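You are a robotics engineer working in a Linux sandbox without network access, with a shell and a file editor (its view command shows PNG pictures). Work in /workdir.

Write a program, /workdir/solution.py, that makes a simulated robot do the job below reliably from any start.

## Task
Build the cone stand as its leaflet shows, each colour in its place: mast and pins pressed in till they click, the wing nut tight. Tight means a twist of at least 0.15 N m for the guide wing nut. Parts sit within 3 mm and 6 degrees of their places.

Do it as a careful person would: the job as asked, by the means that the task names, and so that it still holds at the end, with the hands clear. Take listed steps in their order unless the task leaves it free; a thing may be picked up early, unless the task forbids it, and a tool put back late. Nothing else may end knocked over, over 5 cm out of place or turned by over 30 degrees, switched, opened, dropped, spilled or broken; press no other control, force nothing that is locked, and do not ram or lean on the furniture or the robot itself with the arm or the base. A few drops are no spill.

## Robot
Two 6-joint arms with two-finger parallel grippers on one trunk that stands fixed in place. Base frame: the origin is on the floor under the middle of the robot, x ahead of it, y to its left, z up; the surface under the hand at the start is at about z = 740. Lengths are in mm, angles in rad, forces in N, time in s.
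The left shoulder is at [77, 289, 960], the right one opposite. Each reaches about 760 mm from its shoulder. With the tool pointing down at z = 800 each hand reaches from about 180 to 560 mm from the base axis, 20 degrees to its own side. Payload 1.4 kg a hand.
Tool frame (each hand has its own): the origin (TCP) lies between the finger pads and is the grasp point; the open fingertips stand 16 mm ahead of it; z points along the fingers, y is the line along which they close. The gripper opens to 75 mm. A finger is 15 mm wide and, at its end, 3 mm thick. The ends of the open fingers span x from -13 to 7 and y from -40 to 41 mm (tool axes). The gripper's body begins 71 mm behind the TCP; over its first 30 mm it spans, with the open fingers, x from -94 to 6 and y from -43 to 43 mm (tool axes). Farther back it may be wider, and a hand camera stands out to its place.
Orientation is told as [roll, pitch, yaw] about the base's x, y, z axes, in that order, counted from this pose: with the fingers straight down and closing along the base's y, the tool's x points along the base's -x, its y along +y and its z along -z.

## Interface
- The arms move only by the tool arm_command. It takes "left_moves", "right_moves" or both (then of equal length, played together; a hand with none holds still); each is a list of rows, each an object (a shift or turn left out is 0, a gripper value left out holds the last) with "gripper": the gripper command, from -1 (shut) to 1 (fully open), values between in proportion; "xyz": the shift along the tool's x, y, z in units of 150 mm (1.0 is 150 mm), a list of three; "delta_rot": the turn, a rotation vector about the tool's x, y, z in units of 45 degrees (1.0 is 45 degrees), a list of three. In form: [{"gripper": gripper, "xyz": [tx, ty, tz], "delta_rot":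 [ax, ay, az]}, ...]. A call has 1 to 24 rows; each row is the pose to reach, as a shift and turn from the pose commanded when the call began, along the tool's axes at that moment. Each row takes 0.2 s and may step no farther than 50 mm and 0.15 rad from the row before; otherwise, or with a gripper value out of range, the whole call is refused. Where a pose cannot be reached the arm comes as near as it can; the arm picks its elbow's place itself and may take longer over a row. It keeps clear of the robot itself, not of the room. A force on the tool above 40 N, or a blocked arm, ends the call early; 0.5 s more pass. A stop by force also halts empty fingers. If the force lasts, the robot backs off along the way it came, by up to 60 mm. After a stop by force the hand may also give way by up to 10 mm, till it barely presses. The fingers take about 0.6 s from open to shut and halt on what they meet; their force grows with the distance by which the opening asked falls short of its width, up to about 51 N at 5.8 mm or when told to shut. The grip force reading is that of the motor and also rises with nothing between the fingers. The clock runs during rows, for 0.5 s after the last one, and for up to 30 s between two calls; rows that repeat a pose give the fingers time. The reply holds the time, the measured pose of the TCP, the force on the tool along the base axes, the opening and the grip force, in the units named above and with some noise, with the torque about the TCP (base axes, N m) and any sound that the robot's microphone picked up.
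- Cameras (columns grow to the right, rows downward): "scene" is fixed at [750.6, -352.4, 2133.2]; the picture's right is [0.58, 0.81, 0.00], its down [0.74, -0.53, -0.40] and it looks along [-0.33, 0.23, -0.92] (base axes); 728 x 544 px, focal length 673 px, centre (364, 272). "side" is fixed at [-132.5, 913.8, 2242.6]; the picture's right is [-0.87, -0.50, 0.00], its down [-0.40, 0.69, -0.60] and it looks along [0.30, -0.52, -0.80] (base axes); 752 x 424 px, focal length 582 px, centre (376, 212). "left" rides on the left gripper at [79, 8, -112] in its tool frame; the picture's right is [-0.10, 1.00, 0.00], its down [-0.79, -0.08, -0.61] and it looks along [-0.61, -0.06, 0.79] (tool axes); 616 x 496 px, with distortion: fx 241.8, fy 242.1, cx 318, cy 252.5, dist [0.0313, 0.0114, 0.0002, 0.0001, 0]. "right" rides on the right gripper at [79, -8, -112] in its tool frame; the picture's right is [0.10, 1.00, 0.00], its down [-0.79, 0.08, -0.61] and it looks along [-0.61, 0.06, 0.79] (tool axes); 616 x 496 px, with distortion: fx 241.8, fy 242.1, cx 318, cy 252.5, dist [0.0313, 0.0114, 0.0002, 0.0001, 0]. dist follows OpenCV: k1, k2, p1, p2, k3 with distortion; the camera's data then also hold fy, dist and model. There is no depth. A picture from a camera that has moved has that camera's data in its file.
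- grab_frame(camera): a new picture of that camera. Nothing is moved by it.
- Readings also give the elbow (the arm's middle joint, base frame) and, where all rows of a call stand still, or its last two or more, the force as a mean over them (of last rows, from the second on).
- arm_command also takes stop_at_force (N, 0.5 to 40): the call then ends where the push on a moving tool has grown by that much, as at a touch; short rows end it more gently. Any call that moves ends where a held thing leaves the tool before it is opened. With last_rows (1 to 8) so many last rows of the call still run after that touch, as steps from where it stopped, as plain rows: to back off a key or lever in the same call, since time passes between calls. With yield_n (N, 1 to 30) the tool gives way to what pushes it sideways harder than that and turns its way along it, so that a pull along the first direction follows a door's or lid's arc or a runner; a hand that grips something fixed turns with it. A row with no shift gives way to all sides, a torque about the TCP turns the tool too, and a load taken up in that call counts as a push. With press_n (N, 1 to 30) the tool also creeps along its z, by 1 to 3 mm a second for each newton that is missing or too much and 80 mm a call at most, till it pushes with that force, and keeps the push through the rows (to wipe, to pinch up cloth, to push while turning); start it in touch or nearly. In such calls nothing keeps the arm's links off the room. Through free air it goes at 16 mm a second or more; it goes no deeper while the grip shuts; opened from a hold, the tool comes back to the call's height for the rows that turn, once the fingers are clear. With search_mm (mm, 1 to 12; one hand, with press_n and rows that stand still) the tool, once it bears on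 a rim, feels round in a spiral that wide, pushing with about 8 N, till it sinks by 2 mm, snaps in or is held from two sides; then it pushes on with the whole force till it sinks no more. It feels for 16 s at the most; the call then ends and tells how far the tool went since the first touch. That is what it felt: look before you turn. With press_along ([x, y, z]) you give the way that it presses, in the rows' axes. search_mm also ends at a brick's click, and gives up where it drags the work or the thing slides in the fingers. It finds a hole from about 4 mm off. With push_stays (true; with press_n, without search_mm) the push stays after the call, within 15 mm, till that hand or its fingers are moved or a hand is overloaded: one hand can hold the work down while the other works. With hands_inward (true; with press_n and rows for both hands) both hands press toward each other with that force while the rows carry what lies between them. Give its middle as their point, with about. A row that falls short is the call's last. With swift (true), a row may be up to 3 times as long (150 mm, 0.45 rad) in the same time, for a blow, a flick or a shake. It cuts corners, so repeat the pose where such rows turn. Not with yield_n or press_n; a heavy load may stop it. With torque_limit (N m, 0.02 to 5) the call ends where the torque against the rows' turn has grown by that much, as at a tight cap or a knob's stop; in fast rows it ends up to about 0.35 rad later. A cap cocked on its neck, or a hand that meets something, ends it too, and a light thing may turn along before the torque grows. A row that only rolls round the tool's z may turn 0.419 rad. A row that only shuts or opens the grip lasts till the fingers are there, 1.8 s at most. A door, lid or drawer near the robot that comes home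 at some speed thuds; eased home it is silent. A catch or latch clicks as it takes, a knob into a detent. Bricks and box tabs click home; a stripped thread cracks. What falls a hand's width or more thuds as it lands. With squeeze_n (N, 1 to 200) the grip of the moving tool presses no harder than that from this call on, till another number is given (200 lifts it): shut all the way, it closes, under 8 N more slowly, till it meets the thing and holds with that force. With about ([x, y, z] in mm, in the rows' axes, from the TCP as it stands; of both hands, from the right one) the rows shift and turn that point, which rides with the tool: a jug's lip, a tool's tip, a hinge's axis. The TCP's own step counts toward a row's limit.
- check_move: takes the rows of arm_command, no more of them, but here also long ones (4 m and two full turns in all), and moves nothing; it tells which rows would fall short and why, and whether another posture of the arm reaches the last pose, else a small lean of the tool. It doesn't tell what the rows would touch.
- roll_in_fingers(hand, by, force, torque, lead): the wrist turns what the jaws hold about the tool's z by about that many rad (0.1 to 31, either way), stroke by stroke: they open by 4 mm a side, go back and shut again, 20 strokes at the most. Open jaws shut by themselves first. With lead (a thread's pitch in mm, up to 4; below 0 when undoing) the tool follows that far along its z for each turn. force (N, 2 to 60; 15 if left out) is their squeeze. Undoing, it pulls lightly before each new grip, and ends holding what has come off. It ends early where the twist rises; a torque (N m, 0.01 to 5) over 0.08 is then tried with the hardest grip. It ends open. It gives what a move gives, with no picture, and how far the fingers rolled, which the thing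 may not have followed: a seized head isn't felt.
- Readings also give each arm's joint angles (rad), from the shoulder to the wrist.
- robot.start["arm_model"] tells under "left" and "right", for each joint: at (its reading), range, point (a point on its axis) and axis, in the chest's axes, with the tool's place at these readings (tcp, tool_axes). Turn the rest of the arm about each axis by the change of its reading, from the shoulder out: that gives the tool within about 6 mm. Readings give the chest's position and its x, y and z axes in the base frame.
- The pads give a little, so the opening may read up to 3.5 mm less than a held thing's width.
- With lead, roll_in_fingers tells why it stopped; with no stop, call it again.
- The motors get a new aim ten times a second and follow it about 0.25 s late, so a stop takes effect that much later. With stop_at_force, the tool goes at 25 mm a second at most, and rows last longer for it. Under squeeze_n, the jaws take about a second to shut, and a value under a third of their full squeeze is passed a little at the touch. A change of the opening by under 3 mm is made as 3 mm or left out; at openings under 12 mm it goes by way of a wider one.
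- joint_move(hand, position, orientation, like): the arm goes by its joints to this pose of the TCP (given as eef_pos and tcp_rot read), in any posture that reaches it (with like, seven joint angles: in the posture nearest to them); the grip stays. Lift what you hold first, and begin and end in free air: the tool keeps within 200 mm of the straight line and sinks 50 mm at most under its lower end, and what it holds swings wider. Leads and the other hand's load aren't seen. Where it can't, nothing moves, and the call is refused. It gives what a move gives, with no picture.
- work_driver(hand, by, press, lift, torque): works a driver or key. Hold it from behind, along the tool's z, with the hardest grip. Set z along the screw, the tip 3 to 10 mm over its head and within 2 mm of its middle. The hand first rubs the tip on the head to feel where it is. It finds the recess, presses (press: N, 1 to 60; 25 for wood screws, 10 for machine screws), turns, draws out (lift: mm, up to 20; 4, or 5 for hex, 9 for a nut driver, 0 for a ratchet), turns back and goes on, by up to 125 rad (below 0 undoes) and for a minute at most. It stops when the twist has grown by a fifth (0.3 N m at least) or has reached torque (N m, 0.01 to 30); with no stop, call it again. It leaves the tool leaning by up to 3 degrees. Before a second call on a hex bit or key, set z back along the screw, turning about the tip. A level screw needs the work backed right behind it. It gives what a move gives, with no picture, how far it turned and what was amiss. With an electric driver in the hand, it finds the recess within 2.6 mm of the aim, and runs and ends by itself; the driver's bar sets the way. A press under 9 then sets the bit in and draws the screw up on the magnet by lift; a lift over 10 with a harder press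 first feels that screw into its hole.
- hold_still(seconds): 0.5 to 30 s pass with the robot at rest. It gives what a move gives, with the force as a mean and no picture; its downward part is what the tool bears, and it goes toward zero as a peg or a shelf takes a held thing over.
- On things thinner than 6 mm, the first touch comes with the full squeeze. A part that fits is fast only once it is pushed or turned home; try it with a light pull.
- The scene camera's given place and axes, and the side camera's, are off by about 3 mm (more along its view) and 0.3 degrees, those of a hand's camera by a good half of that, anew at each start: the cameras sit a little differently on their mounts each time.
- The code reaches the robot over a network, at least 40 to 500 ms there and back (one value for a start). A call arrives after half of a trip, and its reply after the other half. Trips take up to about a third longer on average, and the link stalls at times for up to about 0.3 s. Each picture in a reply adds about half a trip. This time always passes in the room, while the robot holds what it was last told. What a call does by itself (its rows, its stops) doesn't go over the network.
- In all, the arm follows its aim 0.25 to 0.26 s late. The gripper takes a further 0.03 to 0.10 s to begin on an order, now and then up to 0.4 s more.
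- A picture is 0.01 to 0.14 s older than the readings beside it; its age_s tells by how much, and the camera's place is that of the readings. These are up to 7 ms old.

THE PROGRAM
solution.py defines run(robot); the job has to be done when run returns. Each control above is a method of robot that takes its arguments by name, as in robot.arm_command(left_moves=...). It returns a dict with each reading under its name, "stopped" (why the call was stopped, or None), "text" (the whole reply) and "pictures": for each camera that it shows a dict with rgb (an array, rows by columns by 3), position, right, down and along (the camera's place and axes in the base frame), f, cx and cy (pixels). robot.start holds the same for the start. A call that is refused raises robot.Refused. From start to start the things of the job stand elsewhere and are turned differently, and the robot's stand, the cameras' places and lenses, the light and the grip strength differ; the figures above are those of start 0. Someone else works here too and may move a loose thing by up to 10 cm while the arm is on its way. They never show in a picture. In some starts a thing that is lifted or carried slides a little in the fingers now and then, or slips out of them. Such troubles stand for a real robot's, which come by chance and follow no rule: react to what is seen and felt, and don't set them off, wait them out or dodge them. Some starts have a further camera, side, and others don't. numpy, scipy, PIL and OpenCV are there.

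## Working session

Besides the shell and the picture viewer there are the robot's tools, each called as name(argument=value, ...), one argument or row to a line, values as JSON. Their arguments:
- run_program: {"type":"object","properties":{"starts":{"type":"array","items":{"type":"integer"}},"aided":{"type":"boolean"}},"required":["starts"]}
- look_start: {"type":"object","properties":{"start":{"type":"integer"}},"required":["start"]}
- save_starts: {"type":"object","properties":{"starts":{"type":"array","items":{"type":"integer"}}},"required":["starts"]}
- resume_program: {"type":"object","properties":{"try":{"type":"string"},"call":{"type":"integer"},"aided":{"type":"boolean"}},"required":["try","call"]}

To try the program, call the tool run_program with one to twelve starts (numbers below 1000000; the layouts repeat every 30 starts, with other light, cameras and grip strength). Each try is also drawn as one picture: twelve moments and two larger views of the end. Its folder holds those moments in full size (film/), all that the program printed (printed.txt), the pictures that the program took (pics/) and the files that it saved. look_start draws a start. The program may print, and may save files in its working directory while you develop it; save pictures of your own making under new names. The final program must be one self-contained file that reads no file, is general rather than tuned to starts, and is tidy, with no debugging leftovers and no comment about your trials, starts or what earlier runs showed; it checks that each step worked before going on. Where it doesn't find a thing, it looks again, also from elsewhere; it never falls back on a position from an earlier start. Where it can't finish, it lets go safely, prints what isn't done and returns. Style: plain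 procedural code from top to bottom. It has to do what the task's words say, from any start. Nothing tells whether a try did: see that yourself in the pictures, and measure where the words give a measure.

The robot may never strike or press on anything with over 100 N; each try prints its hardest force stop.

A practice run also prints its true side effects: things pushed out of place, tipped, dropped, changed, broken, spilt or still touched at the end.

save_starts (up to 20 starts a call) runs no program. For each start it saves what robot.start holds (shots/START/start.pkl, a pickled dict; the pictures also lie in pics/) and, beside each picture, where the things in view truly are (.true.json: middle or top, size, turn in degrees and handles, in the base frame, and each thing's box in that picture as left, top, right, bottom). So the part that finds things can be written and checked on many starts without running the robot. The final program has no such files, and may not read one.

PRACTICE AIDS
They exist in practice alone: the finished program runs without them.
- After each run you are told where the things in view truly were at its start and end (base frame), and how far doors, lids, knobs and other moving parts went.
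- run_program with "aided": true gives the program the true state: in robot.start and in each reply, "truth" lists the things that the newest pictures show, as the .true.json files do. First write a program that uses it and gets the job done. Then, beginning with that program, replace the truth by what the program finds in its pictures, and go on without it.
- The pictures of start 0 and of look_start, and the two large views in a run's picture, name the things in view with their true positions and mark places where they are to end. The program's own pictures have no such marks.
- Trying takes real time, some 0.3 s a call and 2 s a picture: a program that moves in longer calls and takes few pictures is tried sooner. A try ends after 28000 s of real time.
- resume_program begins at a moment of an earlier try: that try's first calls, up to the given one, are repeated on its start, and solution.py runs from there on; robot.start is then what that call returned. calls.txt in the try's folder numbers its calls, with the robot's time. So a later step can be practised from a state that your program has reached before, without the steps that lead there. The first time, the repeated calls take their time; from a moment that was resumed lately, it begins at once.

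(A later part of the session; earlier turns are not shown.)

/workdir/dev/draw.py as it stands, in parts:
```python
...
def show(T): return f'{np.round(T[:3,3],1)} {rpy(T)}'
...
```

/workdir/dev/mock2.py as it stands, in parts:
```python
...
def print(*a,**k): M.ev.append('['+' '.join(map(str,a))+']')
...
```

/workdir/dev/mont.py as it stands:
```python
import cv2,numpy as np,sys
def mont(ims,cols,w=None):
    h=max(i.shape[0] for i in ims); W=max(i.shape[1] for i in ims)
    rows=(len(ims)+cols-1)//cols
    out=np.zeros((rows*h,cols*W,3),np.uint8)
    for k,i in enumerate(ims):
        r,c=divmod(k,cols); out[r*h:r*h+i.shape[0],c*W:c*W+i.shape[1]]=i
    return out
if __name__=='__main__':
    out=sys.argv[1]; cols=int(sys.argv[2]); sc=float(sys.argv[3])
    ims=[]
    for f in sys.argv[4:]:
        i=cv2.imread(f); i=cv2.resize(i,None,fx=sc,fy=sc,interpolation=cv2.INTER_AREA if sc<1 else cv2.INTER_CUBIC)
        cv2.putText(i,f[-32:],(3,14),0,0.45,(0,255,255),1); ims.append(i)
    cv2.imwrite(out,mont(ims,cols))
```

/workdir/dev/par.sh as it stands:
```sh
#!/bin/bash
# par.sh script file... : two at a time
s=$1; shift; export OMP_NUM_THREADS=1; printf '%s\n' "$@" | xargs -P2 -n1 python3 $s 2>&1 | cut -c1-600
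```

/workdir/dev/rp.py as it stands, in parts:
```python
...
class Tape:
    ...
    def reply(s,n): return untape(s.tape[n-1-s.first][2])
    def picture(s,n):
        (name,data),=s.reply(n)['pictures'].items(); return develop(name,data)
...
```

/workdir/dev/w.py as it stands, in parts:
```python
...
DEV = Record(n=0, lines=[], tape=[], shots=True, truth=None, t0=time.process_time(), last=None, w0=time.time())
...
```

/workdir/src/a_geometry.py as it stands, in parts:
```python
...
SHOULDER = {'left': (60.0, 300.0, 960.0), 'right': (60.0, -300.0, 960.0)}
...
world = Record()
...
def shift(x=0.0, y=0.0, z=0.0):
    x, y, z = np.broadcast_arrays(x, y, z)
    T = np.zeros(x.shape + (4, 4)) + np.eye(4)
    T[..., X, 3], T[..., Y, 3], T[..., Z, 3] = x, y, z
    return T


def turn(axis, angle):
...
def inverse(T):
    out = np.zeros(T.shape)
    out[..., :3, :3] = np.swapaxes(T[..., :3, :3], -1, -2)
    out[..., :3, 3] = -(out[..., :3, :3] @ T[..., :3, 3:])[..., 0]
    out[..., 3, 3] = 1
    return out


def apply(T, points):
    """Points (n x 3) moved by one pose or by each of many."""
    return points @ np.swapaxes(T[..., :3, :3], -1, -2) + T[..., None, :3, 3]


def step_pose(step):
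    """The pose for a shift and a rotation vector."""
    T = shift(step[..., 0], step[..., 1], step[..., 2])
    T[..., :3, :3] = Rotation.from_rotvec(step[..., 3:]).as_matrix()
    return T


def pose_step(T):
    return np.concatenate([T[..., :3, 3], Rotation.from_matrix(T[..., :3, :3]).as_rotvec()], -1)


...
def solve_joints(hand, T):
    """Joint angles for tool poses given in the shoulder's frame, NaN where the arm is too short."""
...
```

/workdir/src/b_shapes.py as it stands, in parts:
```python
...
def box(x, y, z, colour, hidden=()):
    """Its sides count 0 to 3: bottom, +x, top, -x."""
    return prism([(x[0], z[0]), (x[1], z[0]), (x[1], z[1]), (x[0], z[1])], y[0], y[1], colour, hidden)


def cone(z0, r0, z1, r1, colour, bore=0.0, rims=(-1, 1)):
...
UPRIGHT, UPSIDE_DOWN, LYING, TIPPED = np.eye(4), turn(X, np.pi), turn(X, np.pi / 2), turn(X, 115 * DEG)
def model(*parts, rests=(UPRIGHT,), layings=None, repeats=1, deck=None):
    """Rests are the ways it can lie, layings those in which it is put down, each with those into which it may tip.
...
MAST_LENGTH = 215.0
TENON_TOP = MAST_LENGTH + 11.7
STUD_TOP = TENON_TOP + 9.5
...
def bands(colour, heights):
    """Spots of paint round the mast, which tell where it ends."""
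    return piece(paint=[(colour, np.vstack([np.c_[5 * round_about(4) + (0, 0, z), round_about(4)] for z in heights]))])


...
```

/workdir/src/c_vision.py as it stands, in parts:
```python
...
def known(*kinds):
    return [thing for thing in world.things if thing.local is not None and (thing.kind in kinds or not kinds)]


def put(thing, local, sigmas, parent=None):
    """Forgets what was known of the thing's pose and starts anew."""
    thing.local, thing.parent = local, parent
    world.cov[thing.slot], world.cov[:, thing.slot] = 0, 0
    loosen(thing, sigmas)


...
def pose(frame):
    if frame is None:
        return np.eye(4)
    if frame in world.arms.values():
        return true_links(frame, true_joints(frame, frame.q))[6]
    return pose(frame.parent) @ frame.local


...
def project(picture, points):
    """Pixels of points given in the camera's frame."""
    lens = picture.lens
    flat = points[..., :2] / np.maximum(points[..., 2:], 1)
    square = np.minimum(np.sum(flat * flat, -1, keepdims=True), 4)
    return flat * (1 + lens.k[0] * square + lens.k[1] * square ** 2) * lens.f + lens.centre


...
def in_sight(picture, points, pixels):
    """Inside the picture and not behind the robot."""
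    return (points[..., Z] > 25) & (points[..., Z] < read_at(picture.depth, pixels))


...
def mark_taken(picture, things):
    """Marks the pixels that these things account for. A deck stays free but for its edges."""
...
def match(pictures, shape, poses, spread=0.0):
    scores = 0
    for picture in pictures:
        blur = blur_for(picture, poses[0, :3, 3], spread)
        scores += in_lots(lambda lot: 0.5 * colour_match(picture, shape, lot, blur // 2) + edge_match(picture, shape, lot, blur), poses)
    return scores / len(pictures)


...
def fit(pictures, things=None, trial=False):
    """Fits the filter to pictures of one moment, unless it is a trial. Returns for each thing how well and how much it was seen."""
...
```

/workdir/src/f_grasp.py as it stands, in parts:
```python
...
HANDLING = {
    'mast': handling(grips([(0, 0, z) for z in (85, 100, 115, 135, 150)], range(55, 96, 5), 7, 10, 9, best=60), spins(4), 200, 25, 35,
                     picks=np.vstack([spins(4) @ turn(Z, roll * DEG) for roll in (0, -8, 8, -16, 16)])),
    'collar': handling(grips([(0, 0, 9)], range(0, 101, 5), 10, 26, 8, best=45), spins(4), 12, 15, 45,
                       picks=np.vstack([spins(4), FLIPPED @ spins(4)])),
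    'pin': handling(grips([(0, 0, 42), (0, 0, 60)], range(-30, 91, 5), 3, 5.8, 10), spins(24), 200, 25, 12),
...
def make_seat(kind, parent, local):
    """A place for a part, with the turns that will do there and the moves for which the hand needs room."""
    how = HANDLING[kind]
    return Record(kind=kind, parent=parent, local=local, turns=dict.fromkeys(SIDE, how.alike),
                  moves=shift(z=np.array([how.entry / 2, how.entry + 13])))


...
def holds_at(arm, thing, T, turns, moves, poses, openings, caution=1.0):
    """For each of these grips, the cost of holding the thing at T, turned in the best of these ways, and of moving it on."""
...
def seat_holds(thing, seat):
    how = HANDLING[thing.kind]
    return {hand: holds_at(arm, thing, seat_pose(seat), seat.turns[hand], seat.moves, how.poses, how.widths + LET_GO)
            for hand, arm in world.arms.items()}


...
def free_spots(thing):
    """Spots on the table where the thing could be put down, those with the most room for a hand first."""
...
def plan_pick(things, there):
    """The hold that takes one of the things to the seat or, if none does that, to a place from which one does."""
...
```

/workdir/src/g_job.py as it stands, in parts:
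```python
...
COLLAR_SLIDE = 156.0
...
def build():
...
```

```bash
cd /workdir; python3 dev/mont.py /tmp/a.png 3 0.7 runs/031_start6/o00{23_left,25_left,31_right,36_left,38_left,48_left}.jpg; cat > /tmp/r.py <<'E'
import sys; sys.path.insert(0,'/workdir/dev'); import rp
def rd(rep,h):
    T=shift(*rep[h+'_eef_pos']); T[:3,:3]=Rotation.from_euler('xyz',rep[h+'_tcp_rot']).as_matrix()@turn(Y,np.pi)[:3,:3]; return T
for run,h,a,b in (('031_start6','left',54,60),('021_start0','left',42,49),('031_start9','right',133,139)):
    t=Tape('/workdir/runs/'+run); C=rd(t.reply(a),h)
    for n in range(a+1,b):
        k=t.tape[n-1-t.first][1]; r=k[h+'_moves'][-1]; C=C@step_pose(np.r_[np.array(r['xyz'])*150,np.array(r['delta_rot'])*np.pi/4]); rep=t.reply(n); R=rd(rep,h); d=pose_step(inverse(R)@C)
        q=solve_joints(h,inverse(shift(*SHOULDER[h]))@R); qc=solve_joints(h,inverse(shift(*SHOULDER[h]))@C)
        print(run,n,'%.0f mm %.2f rad'%(np.linalg.norm(d[:3]),np.linalg.norm(d[3:])),qc-q,rep[h+'_ft_force'],rep['stopped'])
print(Tape('/workdir/runs/031_start6').reply(59)['text'])
E
python3 /tmp/r.py
```

```text
031_start6 55 19 mm 0.08 rad [-0.   -0.01  0.01  0.08 -0.01 -0.01] [0.5, 0.1, 2.7] None
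031_start6 56 90 mm 0.30 rad [ 0.    0.03  0.05  0.22 -0.02 -0.01] [-0.2, -0.4, 8.7] None
031_start6 57 153 mm 0.50 rad [ 0.    0.07  0.08  0.34 -0.03 -0.01] [0.1, 0.5, 13.9] None
031_start6 58 201 mm 0.66 rad [ 0.    0.11  0.11  0.44 -0.04 -0.01] [1.4, -0.1, 19.2] None
031_start6 59 252 mm 0.85 rad [ 0.    0.15  0.11  0.58 -0.06 -0.01] [-9.5, 4.5, 5.6] stopped in row 6 (left hand): the arm was blocked; the commanded pose is now the measured one
021_start0 43 27 mm 0.09 rad [ 0.    0.03  0.01  0.05  0.   -0.  ] [1.3, -0.7, 7.1] None
021_start0 44 54 mm 0.18 rad [-0.    0.06  0.02  0.11  0.01 -0.  ] [1.9, -0.4, 9.8] None
021_start0 45 81 mm 0.28 rad [0.   0.08 0.04 0.17 0.01 0.  ] [0.3, -0.5, 16.3] None
021_start0 46 106 mm 0.35 rad [0.   0.11 0.04 0.2  0.04 0.  ] [1.9, 1.0, 18.9] None
021_start0 47 137 mm 0.47 rad [-0.    0.14  0.06  0.28  0.02  0.01] [0.5, -1.7, 22.4] None
021_start0 48 158 mm 0.55 rad [0.   0.16 0.06 0.33 0.03 0.  ] [1.6, -1.3, 26.1] None
031_start9 134 10 mm 0.05 rad [-0.   -0.   -0.02  0.07 -0.01 -0.01] [-2.8, -2.0, 2.0] None
031_start9 135 54 mm 0.19 rad [-0.    0.03  0.02  0.14 -0.01 -0.01] [2.2, 2.3, 6.7] None
031_start9 136 98 mm 0.32 rad [-0.01  0.07  0.05  0.19 -0.01 -0.01] [2.6, 1.9, 13.3] None
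031_start9 137 131 mm 0.41 rad [-0.01  0.1   0.08  0.23 -0.01 -0.01] [-0.2, 0.2, 17.9] None
031_start9 138 156 mm 0.49 rad [-0.01  0.12  0.1   0.27 -0.01 -0.01] [4.5, 2.9, 22.1] None
t: 134.7
left_eef_pos: [612.4, 84.6, 909.5]
left_tcp_rot: [-0.075, -1.241, 0.034]
left_ft_force: [-9.5, 4.5, 5.6]
left_mean force: [1.68, -0.84, 21.6]
left_moment: [0.02, 0.4, 0.03]
left_width: 9.6
left_finger_force: 57.3
left_joint angles: [0.469, 0.649, 0.0, 1.745, -0.466, 1.97, 0.171]
left_elbow: [220.1, 219.2, 1169.8]
right_eef_pos: [306.3, -394.3, 1134.8]
right_tcp_rot: [0.011, -0.866, -0.395]
right_ft_force: [0.3, 0.2, 0.4]
right_mean force: [1.56, 0.62, 2.43]
right_moment: [0.01, -0.01, -0.01]
right_width: 27.7
right_finger_force: 0.2
right_joint angles: [-0.36, -0.497, 0.0, 1.758, 1.014, 1.588, 0.023]
right_elbow: [-39.1, -263.0, 1192.1]
left joints allow a turn about the tool's z of: [2.269, -1.92]
chest position: [-0.3, -0.0, 960.1]
chest axes: [[1.0, 0.0001, 0.0001], [-0.0001, 1.0, 0.0], [-0.0001, 0.0, 1.0]]
stops so far: 1
stopped in row 6 (left hand): the arm was blocked; the commanded pose is now the measured one
```

View /tmp/a.png

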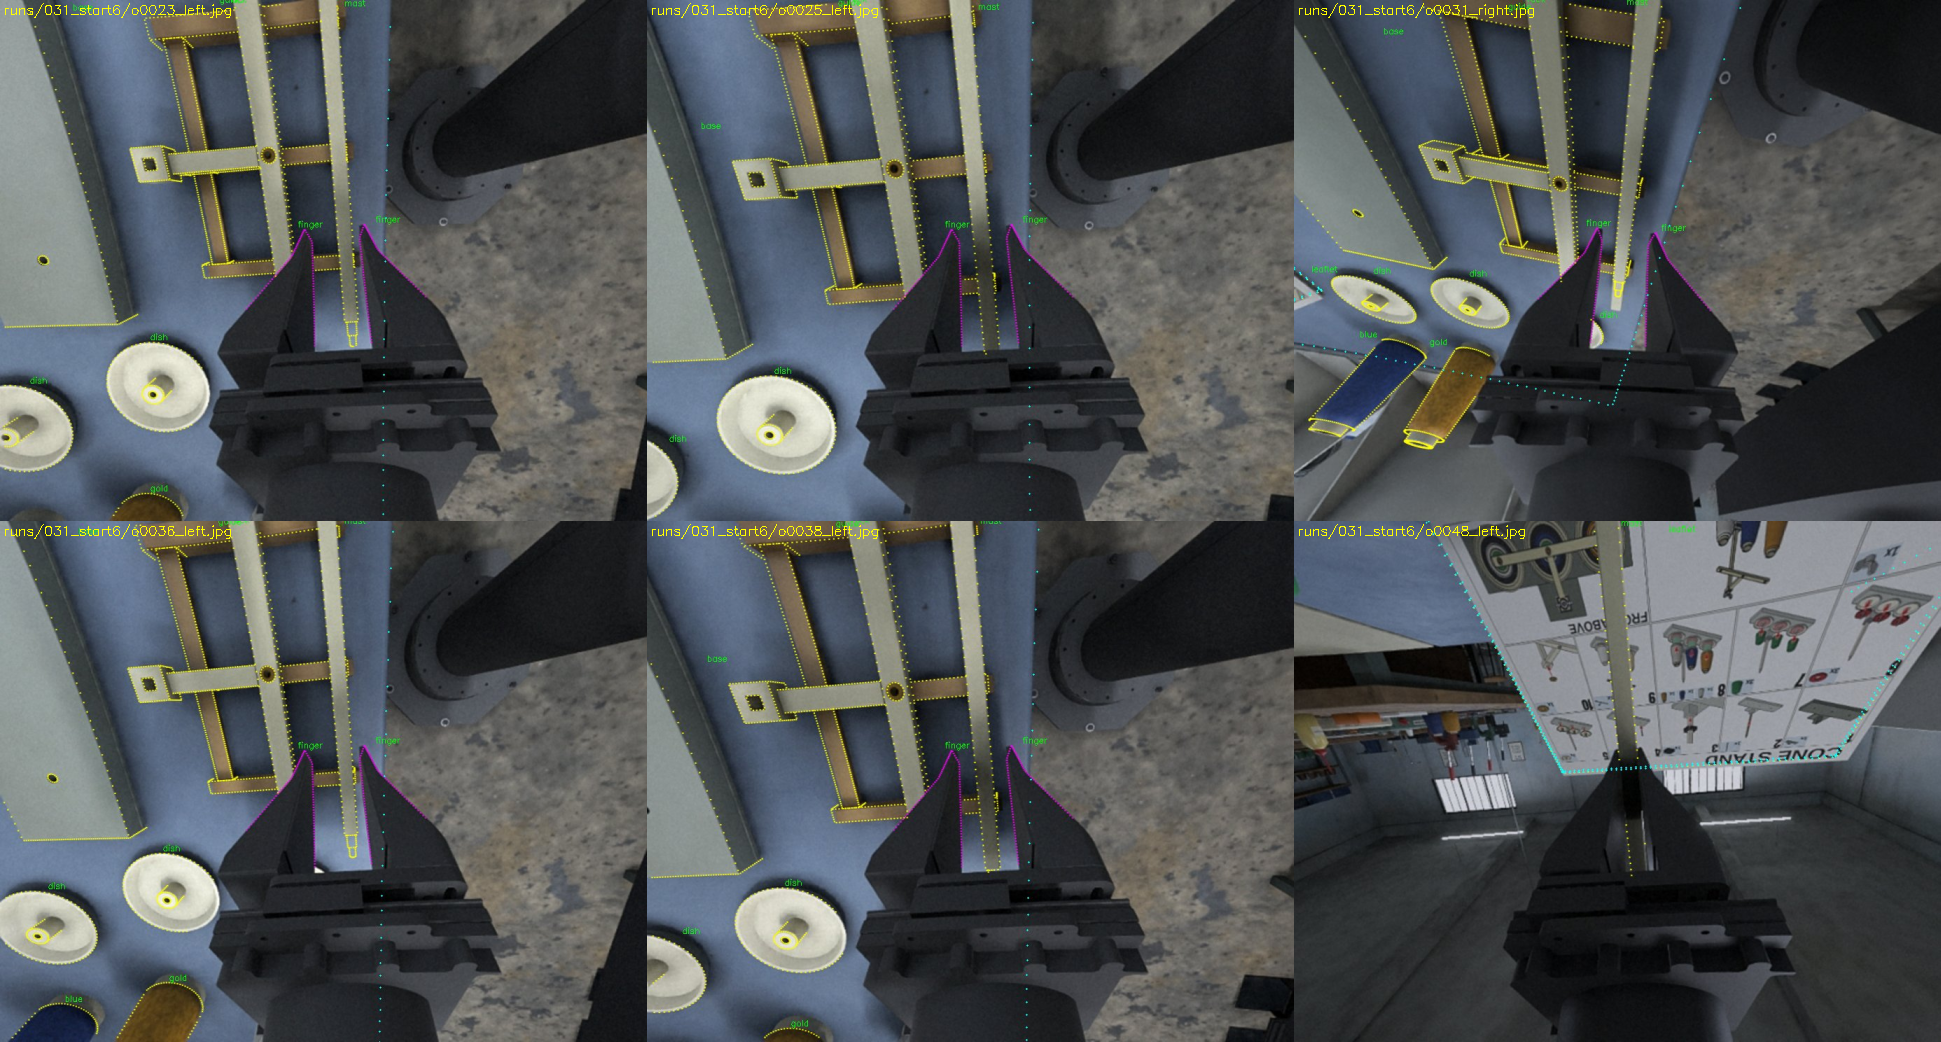

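```bash
cd /workdir; grep -h "follow" runs/029_start*/log.txt | awk '{printf "%s ",$3}'; echo; for s in 9 10; do grep "STEP\| rel \|sink\|above" runs/031_start$s/log.txt | sed 's/CHECKPOINT //; s/cpu.*//; s/  */ /g' | awk '/STEP/{printf "\n%s ",$0;next} /sink/{sub(/\] \[[^]]*\]$/,"]"); sub(/^[^ ]* sink/,""); printf "%s",$0; next} {sub(/\] \[[^]]*\]$/,"]"); printf " %s",$0}' | cut -c1-900; done
```

```text
19 19 1 10 10 0 0 2 21 1 1 1 

[19] STEP mast  [35] rel [-1.2 1.8 46. ] [-0. 0.2 0.2] [38] rel [ 0.4 -0.6 43.1] [ 0.1 -0.2 -0.1] [42] above mast  [ 0.99 0.17 30.24] [ 1.45 0.47 17.28] [1.4 0.58 6.98] [1.63 0.78 1.18] [2.39 1.62 1.04]
[55] STEP collar  [70] rel [-0.3 0.6 51.9] [-0.1 0.1 -0.1] [71] rel [-0.3 0.6 51.7] [-0.2 0. -0.2] [75] above collar  [-3.43 0.16 35.65] [-2.74 1.44 27.13] [-1.61 2.14 16.54] [-0.55 1.94 6.66] [-2.02 1.31 -2.27] [85] rel [ -1. 0.2 153.4] [ -0.64 -0.56 146.48] [ -0.31 -0.48 133.86] [ -0.2 -1.25 118.85] [ -0.37 -0.85 107.61] [-0.42 -1. 94.95] [-0.46 -0.69 81.84] [-0.82 -0.06 68.33] [-1.04 -0.08 54.14] [-0.98 -0.45 39.85] [-0.93 -0.4 25.29] [-0.93 -0.63 11.54] [-1.05 -0.75 2.79] [-1.59 -0.32 -2.07]
[103] STEP pin  [117] rel [ 0.9 -0.3 25.6] [-0.1 0.2 -0.2] [120] rel [-0.5 0.5 17.7] [0.4 0.4 0.2] [121] above pin  [ 1.26 -0.39 11.05] [ 4.74 -1.03 10.86] [126] rel [ 4.1 -0.7 10.9] [-0.1 -0.7 -0.1] [-1.18 1.65 7.47] [-1.19 1.71 7.31]
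[142] STEP pin  [155] rel [-2. 0.1 25.5] [-0.4 0.4 0.3] [158] rel [ 1.9 0.1 20.6] [-0.1 0. -0.1] [159] above pin  [ 1.08 -0.34 11.3 ] [ 0.64 -0.15 10.13] [164] rel [ 1.3 -0.8 11.3] [ 0.2 -0.5 0. ] [-0.75 0.51 8.77] [-0.85 0.95 7.18]
[176] STEP pin  [188] rel [ 0.4 2.9 25.9] [-0.2 -0.7 0.2] [192] rel [ 1.2 -0.1 20.5] [-0. -0.1 0. ] [194] above pin  [ 0.62 -0.09 8.12] [ 0.46 -0.51 5.96] [ 0.1 -0.63 4.88]
[206] STEP dish  [218] rel [-1.9 1.9 90.5] [ 0.2 0.2 -0.3] [220] rel [ 1. 0.6 86.5] [ 0.1 -0.1 0. ] [222] above dish  [ 0.5 0.41 73.16] [ 0.54 0.58 59.05] [ 0.6 0.59 44.24] [-0.46 0.55 29.09] [-0.49 0.41 12.83] [-0.1 0.38 2.74] [-0.12 0.37 0.42] [0.16 0.38 0.37]
[236] STEP dish  [247] rel [-2.4 -0. 88.2] [ 0.2 0.3 -0.1] [249] rel [-0. 0.1 85.2] [ 0.1 -0.1 -0. ] [251] above dish  [ 0.61 0.06 72.72] [ 0.91 0.3 58.99] [ 1.03 0.45 44.81] [ 1.24 0.48 30.57] [ 1.26 0.54 15.97] [1.06 0.64 6.87] [1.12 0.55 0.55] [0.61 0.14 0.27]
[264] STEP dish  [278] rel [-1.6 1. 91.7] [ 0.1 -0.1 0. ] [281] rel [-2.2 0.7 83.1] [0.1 0.7 0.1] [283] above dish  [ 1.41 0.46 77.41] [ 5.01 1.21 77.47] [290] rel [ 4.3 1. 79.9] [-0. -1.1 0. ] [ 3.01 -0.23 76.84] [ 5.05 -0.46 77.2 ] [ 2.72 -0.25 69.91] [ 3.01 0.11 57.78] [ 2.19 0.11 45.45] [ 1.96 0.46 31.71] [ 1.63 0.37 18.15] [1.15 0.28 9.7 ] [0.79 0.2 1.38] [0.59 0.01 0.21]
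[314] STEP pad 
 log('STEP',s[1]); do(*s); world.step=getattr(world,'step',0)+1; checkpoint('done '+s[1]) 

[19] STEP mast  [33] rel [ 0.1 -4.5 38.8] [-1.7 -0.1 -0.3] [35] rel [ 0.3 1.9 45.5] [ 0.1 -0.3 0.4] [39] above mast  [-0.07 0.71 32.8 ] [ 1.15 1.03 28.18] [ 1.62 1.17 28.97] [47] rel [ 0.9 1.3 30. ] [ 0.3 -0.1 -1. ] [ 0.4 -0.72 18.77] [0.12 0.28 8.45] [ 0.01 0.34 -0.4 ] [ 0.45 -0.19 -1.18]
[63] STEP collar  [78] rel [ 2.8 -0.7 53.1] [-0.4 -0. 0.2] [79] rel [ 3. -0.7 53.1] [-0.4 -0. 0.1] [80] above collar  [-0.35 0.51 42.83] [-0.65 0.29 27.83] [ 0.54 0.53 16.05] [0.6 0.85 9.95] [0.52 0.57 1.59] [-0.44 0.27 -4.08] [90] rel [ 1.5 -0.5 149.1] [ 1.01 -0.69 142.37] [ 0.83 -1.01 135.5 ] [ 0.87 -0.63 127.95] [ 0.87 -0.84 119.87] [ 0.69 -0.75 112.39] [ 1.33 -0.21 105.77] [ 1.2 -0.3 94.18] [ 1.58 0.29 83.21] [ 1.82 0.58 71.01] [ 1.56 0.34 59.27] [ 1.65 0.24 46.93] [ 1.59 0.55 34. ] [ 1.72 0.41 21.81] [ 1.69 0.27 13.81] [1.86 0.23 5.74] [ 2.08 0.07 -0.6 ] [ 1.54 -0.03 -1.14]
[117] STEP pin  [130] rel [ 0.3 -0.2 26.7] [ 0.3 0. -0.1] [132] rel [ 0.2 -0.2 20.1] [-0.2 0.2 -0. ] [133] above pin  [ 0.6 -0.73 11.63] [-0.15 -1.09 10.47] [141] rel [ 0.6 -1.5 11.7] [-0.2 -0.3 0. ] [-0.77 -0.12 7.42] [-1.05 -0.2 5.26] [-1.07 -0.21 4.92]
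[157] STEP pin  [172] rel [-1.7 -2.3 23.8] [-0.5 0.4 0.1] [175] rel [ 1.4 -0.9 20.1] [-0.2 0.1 -0. ] [176] above pin  [0.22 0.23 9.15] [-0.23 0.18 7.61]
[187] STEP pin  [201] rel [ 4.1 -0.9 24.9] [-0.2 -0.6 0. ] [205] rel [ 0.6 -0.1 21.6] [-0. -0.2 -0.1] [208] above pin  [ 4.13 -0.15 10.69] [11.25 -0.29 10.69] [213] rel [ 9.8 -0.3 11.4] [ 0. -1.3 -0.1] [ 0.81 -0.01 7.59] [ 0.6 -0.49 6.69]
[228] STEP dish  [240] rel [-1.1 1.5 88.8] [ 0.5 -0.2 0.1] [242] rel [-0.4 0.8 85.9] [0.3 0. 0.1] [243] above dish  [ 5.15 0.45 77.21] [ 8.95 0.89 77.44] [251] rel [10.5 0.8 84.7] [ 0.1 -1.3 -0. ] [ 2.65 0.74 79.16] [ 1.77 0.52 63.1 ] [ 1.89 0.41 49.65] [ 1.71 0.81 37.92] [ 1.21 0.78 25. ] [ 1. 1.07 16.86] [0.88 1.15 8.95] [0.72 0.95 0.15] [ 0.32 0.85 -0.37]
[267] STEP dish  [281] rel [-2.8 -0.9 86.9] [ 0.2 0.2 -0.2] [283] rel [-1.6 1.1 84. ] [0.2 0.9 0.1] [285] above dish  [ 2.2 -0.37 77.3 ] [ 3.71 0.07 77.04] [293] rel [ 1.3 0.3 77.3] [-0.1 -0.3 0. ] [ 5.71 -0.33 77.35] [ 5.66 -0.35 77.28] [ 9.89 -0.68 77.01] [ 2.28 1.05 70.54] [ 2.22 1.08 56.54] [ 1.77 1.22 42.52] [ 1.48 1.02 27.18] [ 0.76 0.78 13.06] [0.31 0.34 3.04] [-0.02 0.56 -0.06] [ 0.44 0.56 -0.3 ]
[321] STEP dish  [337] rel [-0.5 0.9 90.1] [ 0.4 -0.3 -0.1] [339] rel [-2.1 -0.6 84.8] [-0.1 0.4 -0. ] [340] above dish  [ 0.69 -0.29 73.43] [ 0.76 -0. 58.34] [ 0.78 -0.16 41.43] [ 0.61 -0.2 25.91] [ 0.04 -0.38 9.59] [0.22 0.08 0.37] [-0.34 0.08 -0.59]
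[352] STEP pad 
 log('STEP',s[1]); do(*s); world.step=getattr(world,'step',0)+1; checkpoint('done '+s[1]) 
```

```bash
cd /workdir; cat > /tmp/z.py <<'E'
import cv2,numpy as np,sys,glob
sys.path.insert(0,'/workdir/dev'); from mont import mont
ims=[]
for s in (2,3,7,25):
    i=cv2.imread(sorted(glob.glob(f'runs/029_start{s}/o000*_scene.jpg'))[0])[200:816,130:1030].copy(); cv2.putText(i,str(s),(5,25),0,1,(0,255,255),2); ims.append(i)
cv2.imwrite('/tmp/a.png',mont(ims,2))
E
python3 /tmp/z.py
```

```text
(no output)
```

View /tmp/a.png

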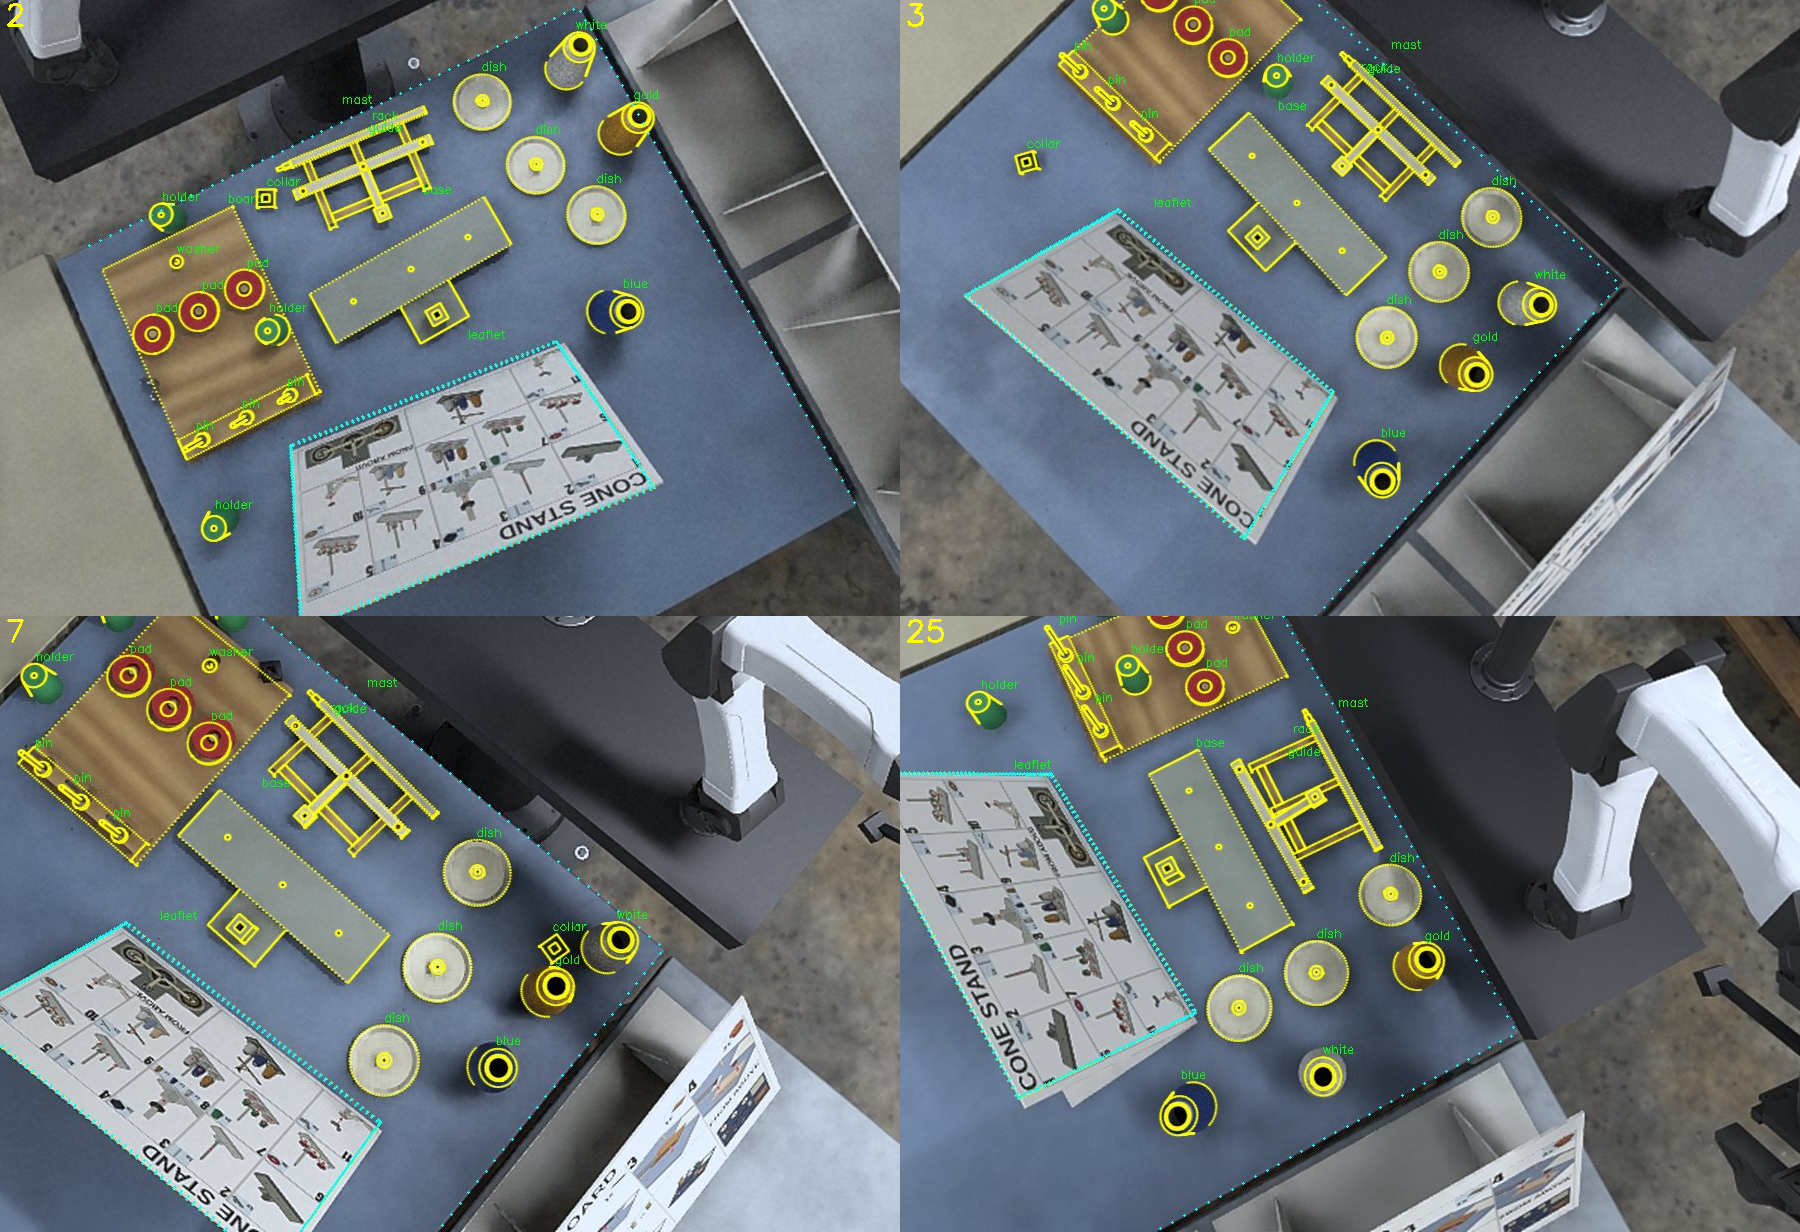

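```bash
cd /workdir; cat > /tmp/r.py <<'E'
import sys; sys.path.insert(0,'/workdir/dev'); import rp
want={'2':'dish','3':'collar guide','25':'pin'}
for path in sys.argv[1:]:
    t=ck(path); world.variety=0; world.clicks=0; key=path.split('start')[1].split('/')[0]
    for step,kind,parent,x,y,z in build():
        things=[x for x in known(kind) if not x.built]
        seat=make_seat(kind,parent,shift(x,y,z+(COLLAR_SLIDE if kind=='collar' else 0))); there=seat_holds(things[0],seat)
        try: th=plan_pick(things,there).thing; bad=False
        except Trouble: th=things[0]; bad=True
        if kind in want[key] and len(things)==1:
            print(key,kind,bad,show(pose(th)),{h:np.flatnonzero(np.isfinite(v.costs)).tolist() for h,v in there.items()})
            how=HANDLING[kind]
            for c in (1,.5,0):
                print('   here',c,{h:np.flatnonzero(np.isfinite(holds_at(a,th,pose(th),how.picks,[shift(z=how.lift)],how.poses,how.openings,c).costs)).tolist() for h,a in world.arms.items()})
            print('   spots',np.array(free_spots(th))[:,:2].tolist())
        put(th,shift(x,y,z),np.zeros(6),parent); th.built=True
E
dev/par.sh /tmp/r.py $(grep -E "start(2|3|25)/" worlds/list)
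```

```text
2 dish True [529.3 235.2 757.3] [170.    0.  -63.3] {'left': [13, 14, 15, 16, 17], 'right': [0, 1, 2, 3, 11, 12, 13, 14, 15, 16, 17, 18]}
   here 1 {'left': [], 'right': []}
   here 0.5 {'left': [], 'right': []}
   here 0 {'left': [], 'right': []}
   spots [[350.0, 165.0], [425.0, 195.0], [500.0, 195.0], [560.0, 240.0], [500.0, -360.0], [575.0, 165.0], [380.0, -315.0], [410.0, 270.0], [485.0, 270.0]]
3 collar True [ 626.7 -426.7  740. ] [ 0.  -0.  61.4] {'left': [10, 11, 12, 13, 14, 15, 16, 17, 18, 19], 'right': [4, 5, 6, 7, 8, 9, 10, 11, 12, 13, 14, 15, 16, 17, 18]}
   here 1 {'left': [], 'right': []}
   here 0.5 {'left': [], 'right': []}
   here 0 {'left': [], 'right': [5, 6, 7]}
   spots [[290.0, 60.0], [395.0, -360.0], [500.0, -210.0], [515.0, 30.0], [230.0, -240.0], [605.0, -150.0], [605.0, -420.0], [605.0, -15.0], [305.0, -195.0], [500.0, 180.0], [395.0, 105.0], [500.0, 270.0]]
3 guide True [314.2 -86.8 752. ] [-0.   0.  -0.7] {'left': [16, 17, 18, 19], 'right': [10, 11, 12, 13, 14, 15, 16, 17, 18, 19]}
   here 1 {'left': [], 'right': []}
   here 0.5 {'left': [23], 'right': []}
   here 0 {'left': [22, 23], 'right': []}
   spots [[365.0, 225.0], [290.0, 195.0], [440.0, 225.0], [245.0, 135.0], [350.0, 150.0], [590.0, -465.0], [425.0, 150.0], [395.0, -405.0], [290.0, 75.0], [515.0, 225.0], [605.0, -150.0], [590.0, -390.0]]
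25 pin False [ 555.9 -356.6  749.4] [  94.    -0.1 -153.8] {'left': [0, 1, 2, 3, 4, 5, 6, 7, 8, 9, 10, 11, 12, 13, 14, 15, 16, 17, 18, 19, 20, 25, 26, 27, 28, 29, 30, 34, 35, 36, 37, 38, 39, 40, 41, 42, 43, 44, 45], 'right': [0, 1, 2, 3, 4, 5, 6, 7, 8, 9, 10, 11, 12, 13, 14, 15, 16, 17, 18, 19, 20, 25, 26, 27, 28, 29, 30, 31, 32, 33, 34, 35, 36, 37, 38, 39, 40, 41, 42, 43, 44, 45, 46]}
   here 1 {'left': [], 'right': [23, 24]}
   here 0.5 {'left': [], 'right': [20, 21, 22, 23, 24]}
   here 0 {'left': [], 'right': [20, 21, 22, 23, 24, 47, 48, 49]}
   spots [[545.0, -105.0], [605.0, -60.0], [605.0, 75.0], [305.0, 165.0], [530.0, 135.0], [380.0, -315.0], [335.0, 315.0], [425.0, 255.0], [500.0, 300.0], [605.0, 150.0], [290.0, -270.0], [590.0, -270.0]]
```

```bash
cd /workdir; cat > /tmp/r.py <<'E'
import sys; sys.path.insert(0,'/workdir/dev'); import rp
DEV.shots=False
L=MAST_LENGTH
TEN=model(box((-4.95,4.95),(-4.95,4.95),(L-8,L),'cream',hidden=(0,)),box((-3.4,3.4),(-3.4,3.4),(L,TENON_TOP),'steel',hidden=(0,)),cone(TENON_TOP,2.4,STUD_TOP,2.4,'steel',rims=(1,)),bands('not cream',(L+2,L+5)))
for path in sys.argv[1:]:
    t=ck(path); o=[]
    for x in world.things: x.last_seen=None
    for n in range(4,27):
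        t=ck(path)
        if n>len(t.tape) or t.tape[n-1][0]!='grab_frame': continue
        p=t.picture(n); mast,=known('mast'); fit([p]); mark_taken(p,())
        e=[]
        for F in (np.eye(4),shift(z=L)@UPSIDE_DOWN):
            P=pose(mast)@F; top=apply(inverse(p.pose)@P,np.array([[0,0,L-10],[0,0,L+20]]))
            if not in_sight(p,top,project(p,top)).all(): e.append('-'); continue
            off=np.arange(-45,46.); s=match([p],TEN,P@shift(z=off)); e.append('%.2f@%d(%d)'%(s.max(),off[s.argmax()],np.linalg.norm(top[0])))
        o.append(p.name[0]+':'+'|'.join(e))
    print(path.split('/')[-2],'y',pose(mast)[1,2].round(),' '.join(o))
E
ls runs/031_start{6,9,10}/ck_001* -d | xargs -n1 realpath >> worlds/list; dev/par.sh /tmp/r.py $(cat worlds/list)
```

```text
029_start3 y -1.0 s:-|0.59@-21(1146) l:-|0.56@-44(387) l:-|- l:-0.28@-43(352)|- r:-|- r:-|- r:-0.25@45(210)|- s:-|0.60@-21(1146) r:-|- r:-|-
029_start2 y -1.0 s:-|0.62@-22(1159) l:-|0.56@-44(402) l:-|- l:0.77@0(297)|0.48@-22(191) r:-|- r:-|- r:0.68@-1(209)|0.60@-16(334) s:-|0.61@-22(1159) r:-|- r:-|- r:-|-
029_start7 y -1.0 s:-|0.61@-21(1454) l:-|0.42@-21(409) l:-|- l:0.73@0(328)|0.51@-43(212) r:0.86@0(404)|- r:-|- r:-|0.56@0(358) s:-|0.62@-22(1454) r:-|- r:-|-
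029_start6 y 1.0 s:0.62@-21(1094)|0.63@1(1107) l:0.58@-21(383)|- l:-|- l:0.58@-23(197)|0.66@0(316) r:-|0.66@-1(373) r:0.54@-9(602)|- r:-|0.45@-28(311) s:0.62@-21(1094)|0.62@1(1107) r:-|- r:-|-
029_start9 y -1.0 s:-|0.51@-22(1137) l:-|- l:-|- l:0.78@1(335)|0.50@-24(213) r:0.78@0(399)|- r:-|- r:0.88@0(196)|- s:-|0.59@-22(1137) r:-|-
029_start10 y 1.0 s:0.56@-22(1564)|- l:0.50@-21(382)|- l:-|- l:0.58@-25(206)|0.62@0(340) r:-|0.61@-24(397) r:-|- r:-|0.52@-4(210) s:0.57@-45(1564)|- r:-|- r:-|-
029_start22 y 1.0 s:0.64@-21(1162)|- l:0.63@-44(401)|- l:-|- l:0.57@-23(253)|0.61@-12(428) r:-|0.92@-1(394) r:-|- r:0.64@0(356)|0.64@-3(193) s:0.63@-21(1162)|- r:-|- r:0.55@-10(363)|0.54@-30(197)
029_start25 y -1.0 s:-|0.59@-22(1069) l:-|- l:-|- l:-0.22@6(323)|0.14@-34(210) r:0.69@-1(419)|- r:-|- r:-0.12@-30(199)|0.07@-1(312) s:-|0.59@-21(1069) r:-|-
031_start10 y -1.0 s:-|0.56@-45(1566) l:-|0.52@-21(384) l:-|- l:0.62@-1(338)|0.57@-25(206) r:0.58@-22(398)|- r:-|- r:0.54@-4(211)|- s:-|0.58@-21(1566) l:0.73@-1(244)|- l:-|-
031_start6 y 1.0 s:0.62@-21(1094)|0.62@1(1107) l:0.54@-29(386)|- l:-|- l:0.58@-22(200)|0.68@0(317) r:-|0.60@-1(373) r:0.54@-11(604)|- r:-|0.45@-27(312) s:0.62@-21(1094)|0.63@1(1107) l:0.50@0(191)|- l:-|- s:0.23@-38(1094)|0.62@1(1107)
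031_start9 y -1.0 s:-|0.53@-28(1137) l:-|- l:-|- l:-|0.48@-22(203) r:0.77@0(400)|- r:-|- r:0.86@0(192)|- s:-|0.59@-25(1137) l:-|0.50@-21(178) l:-|-
```

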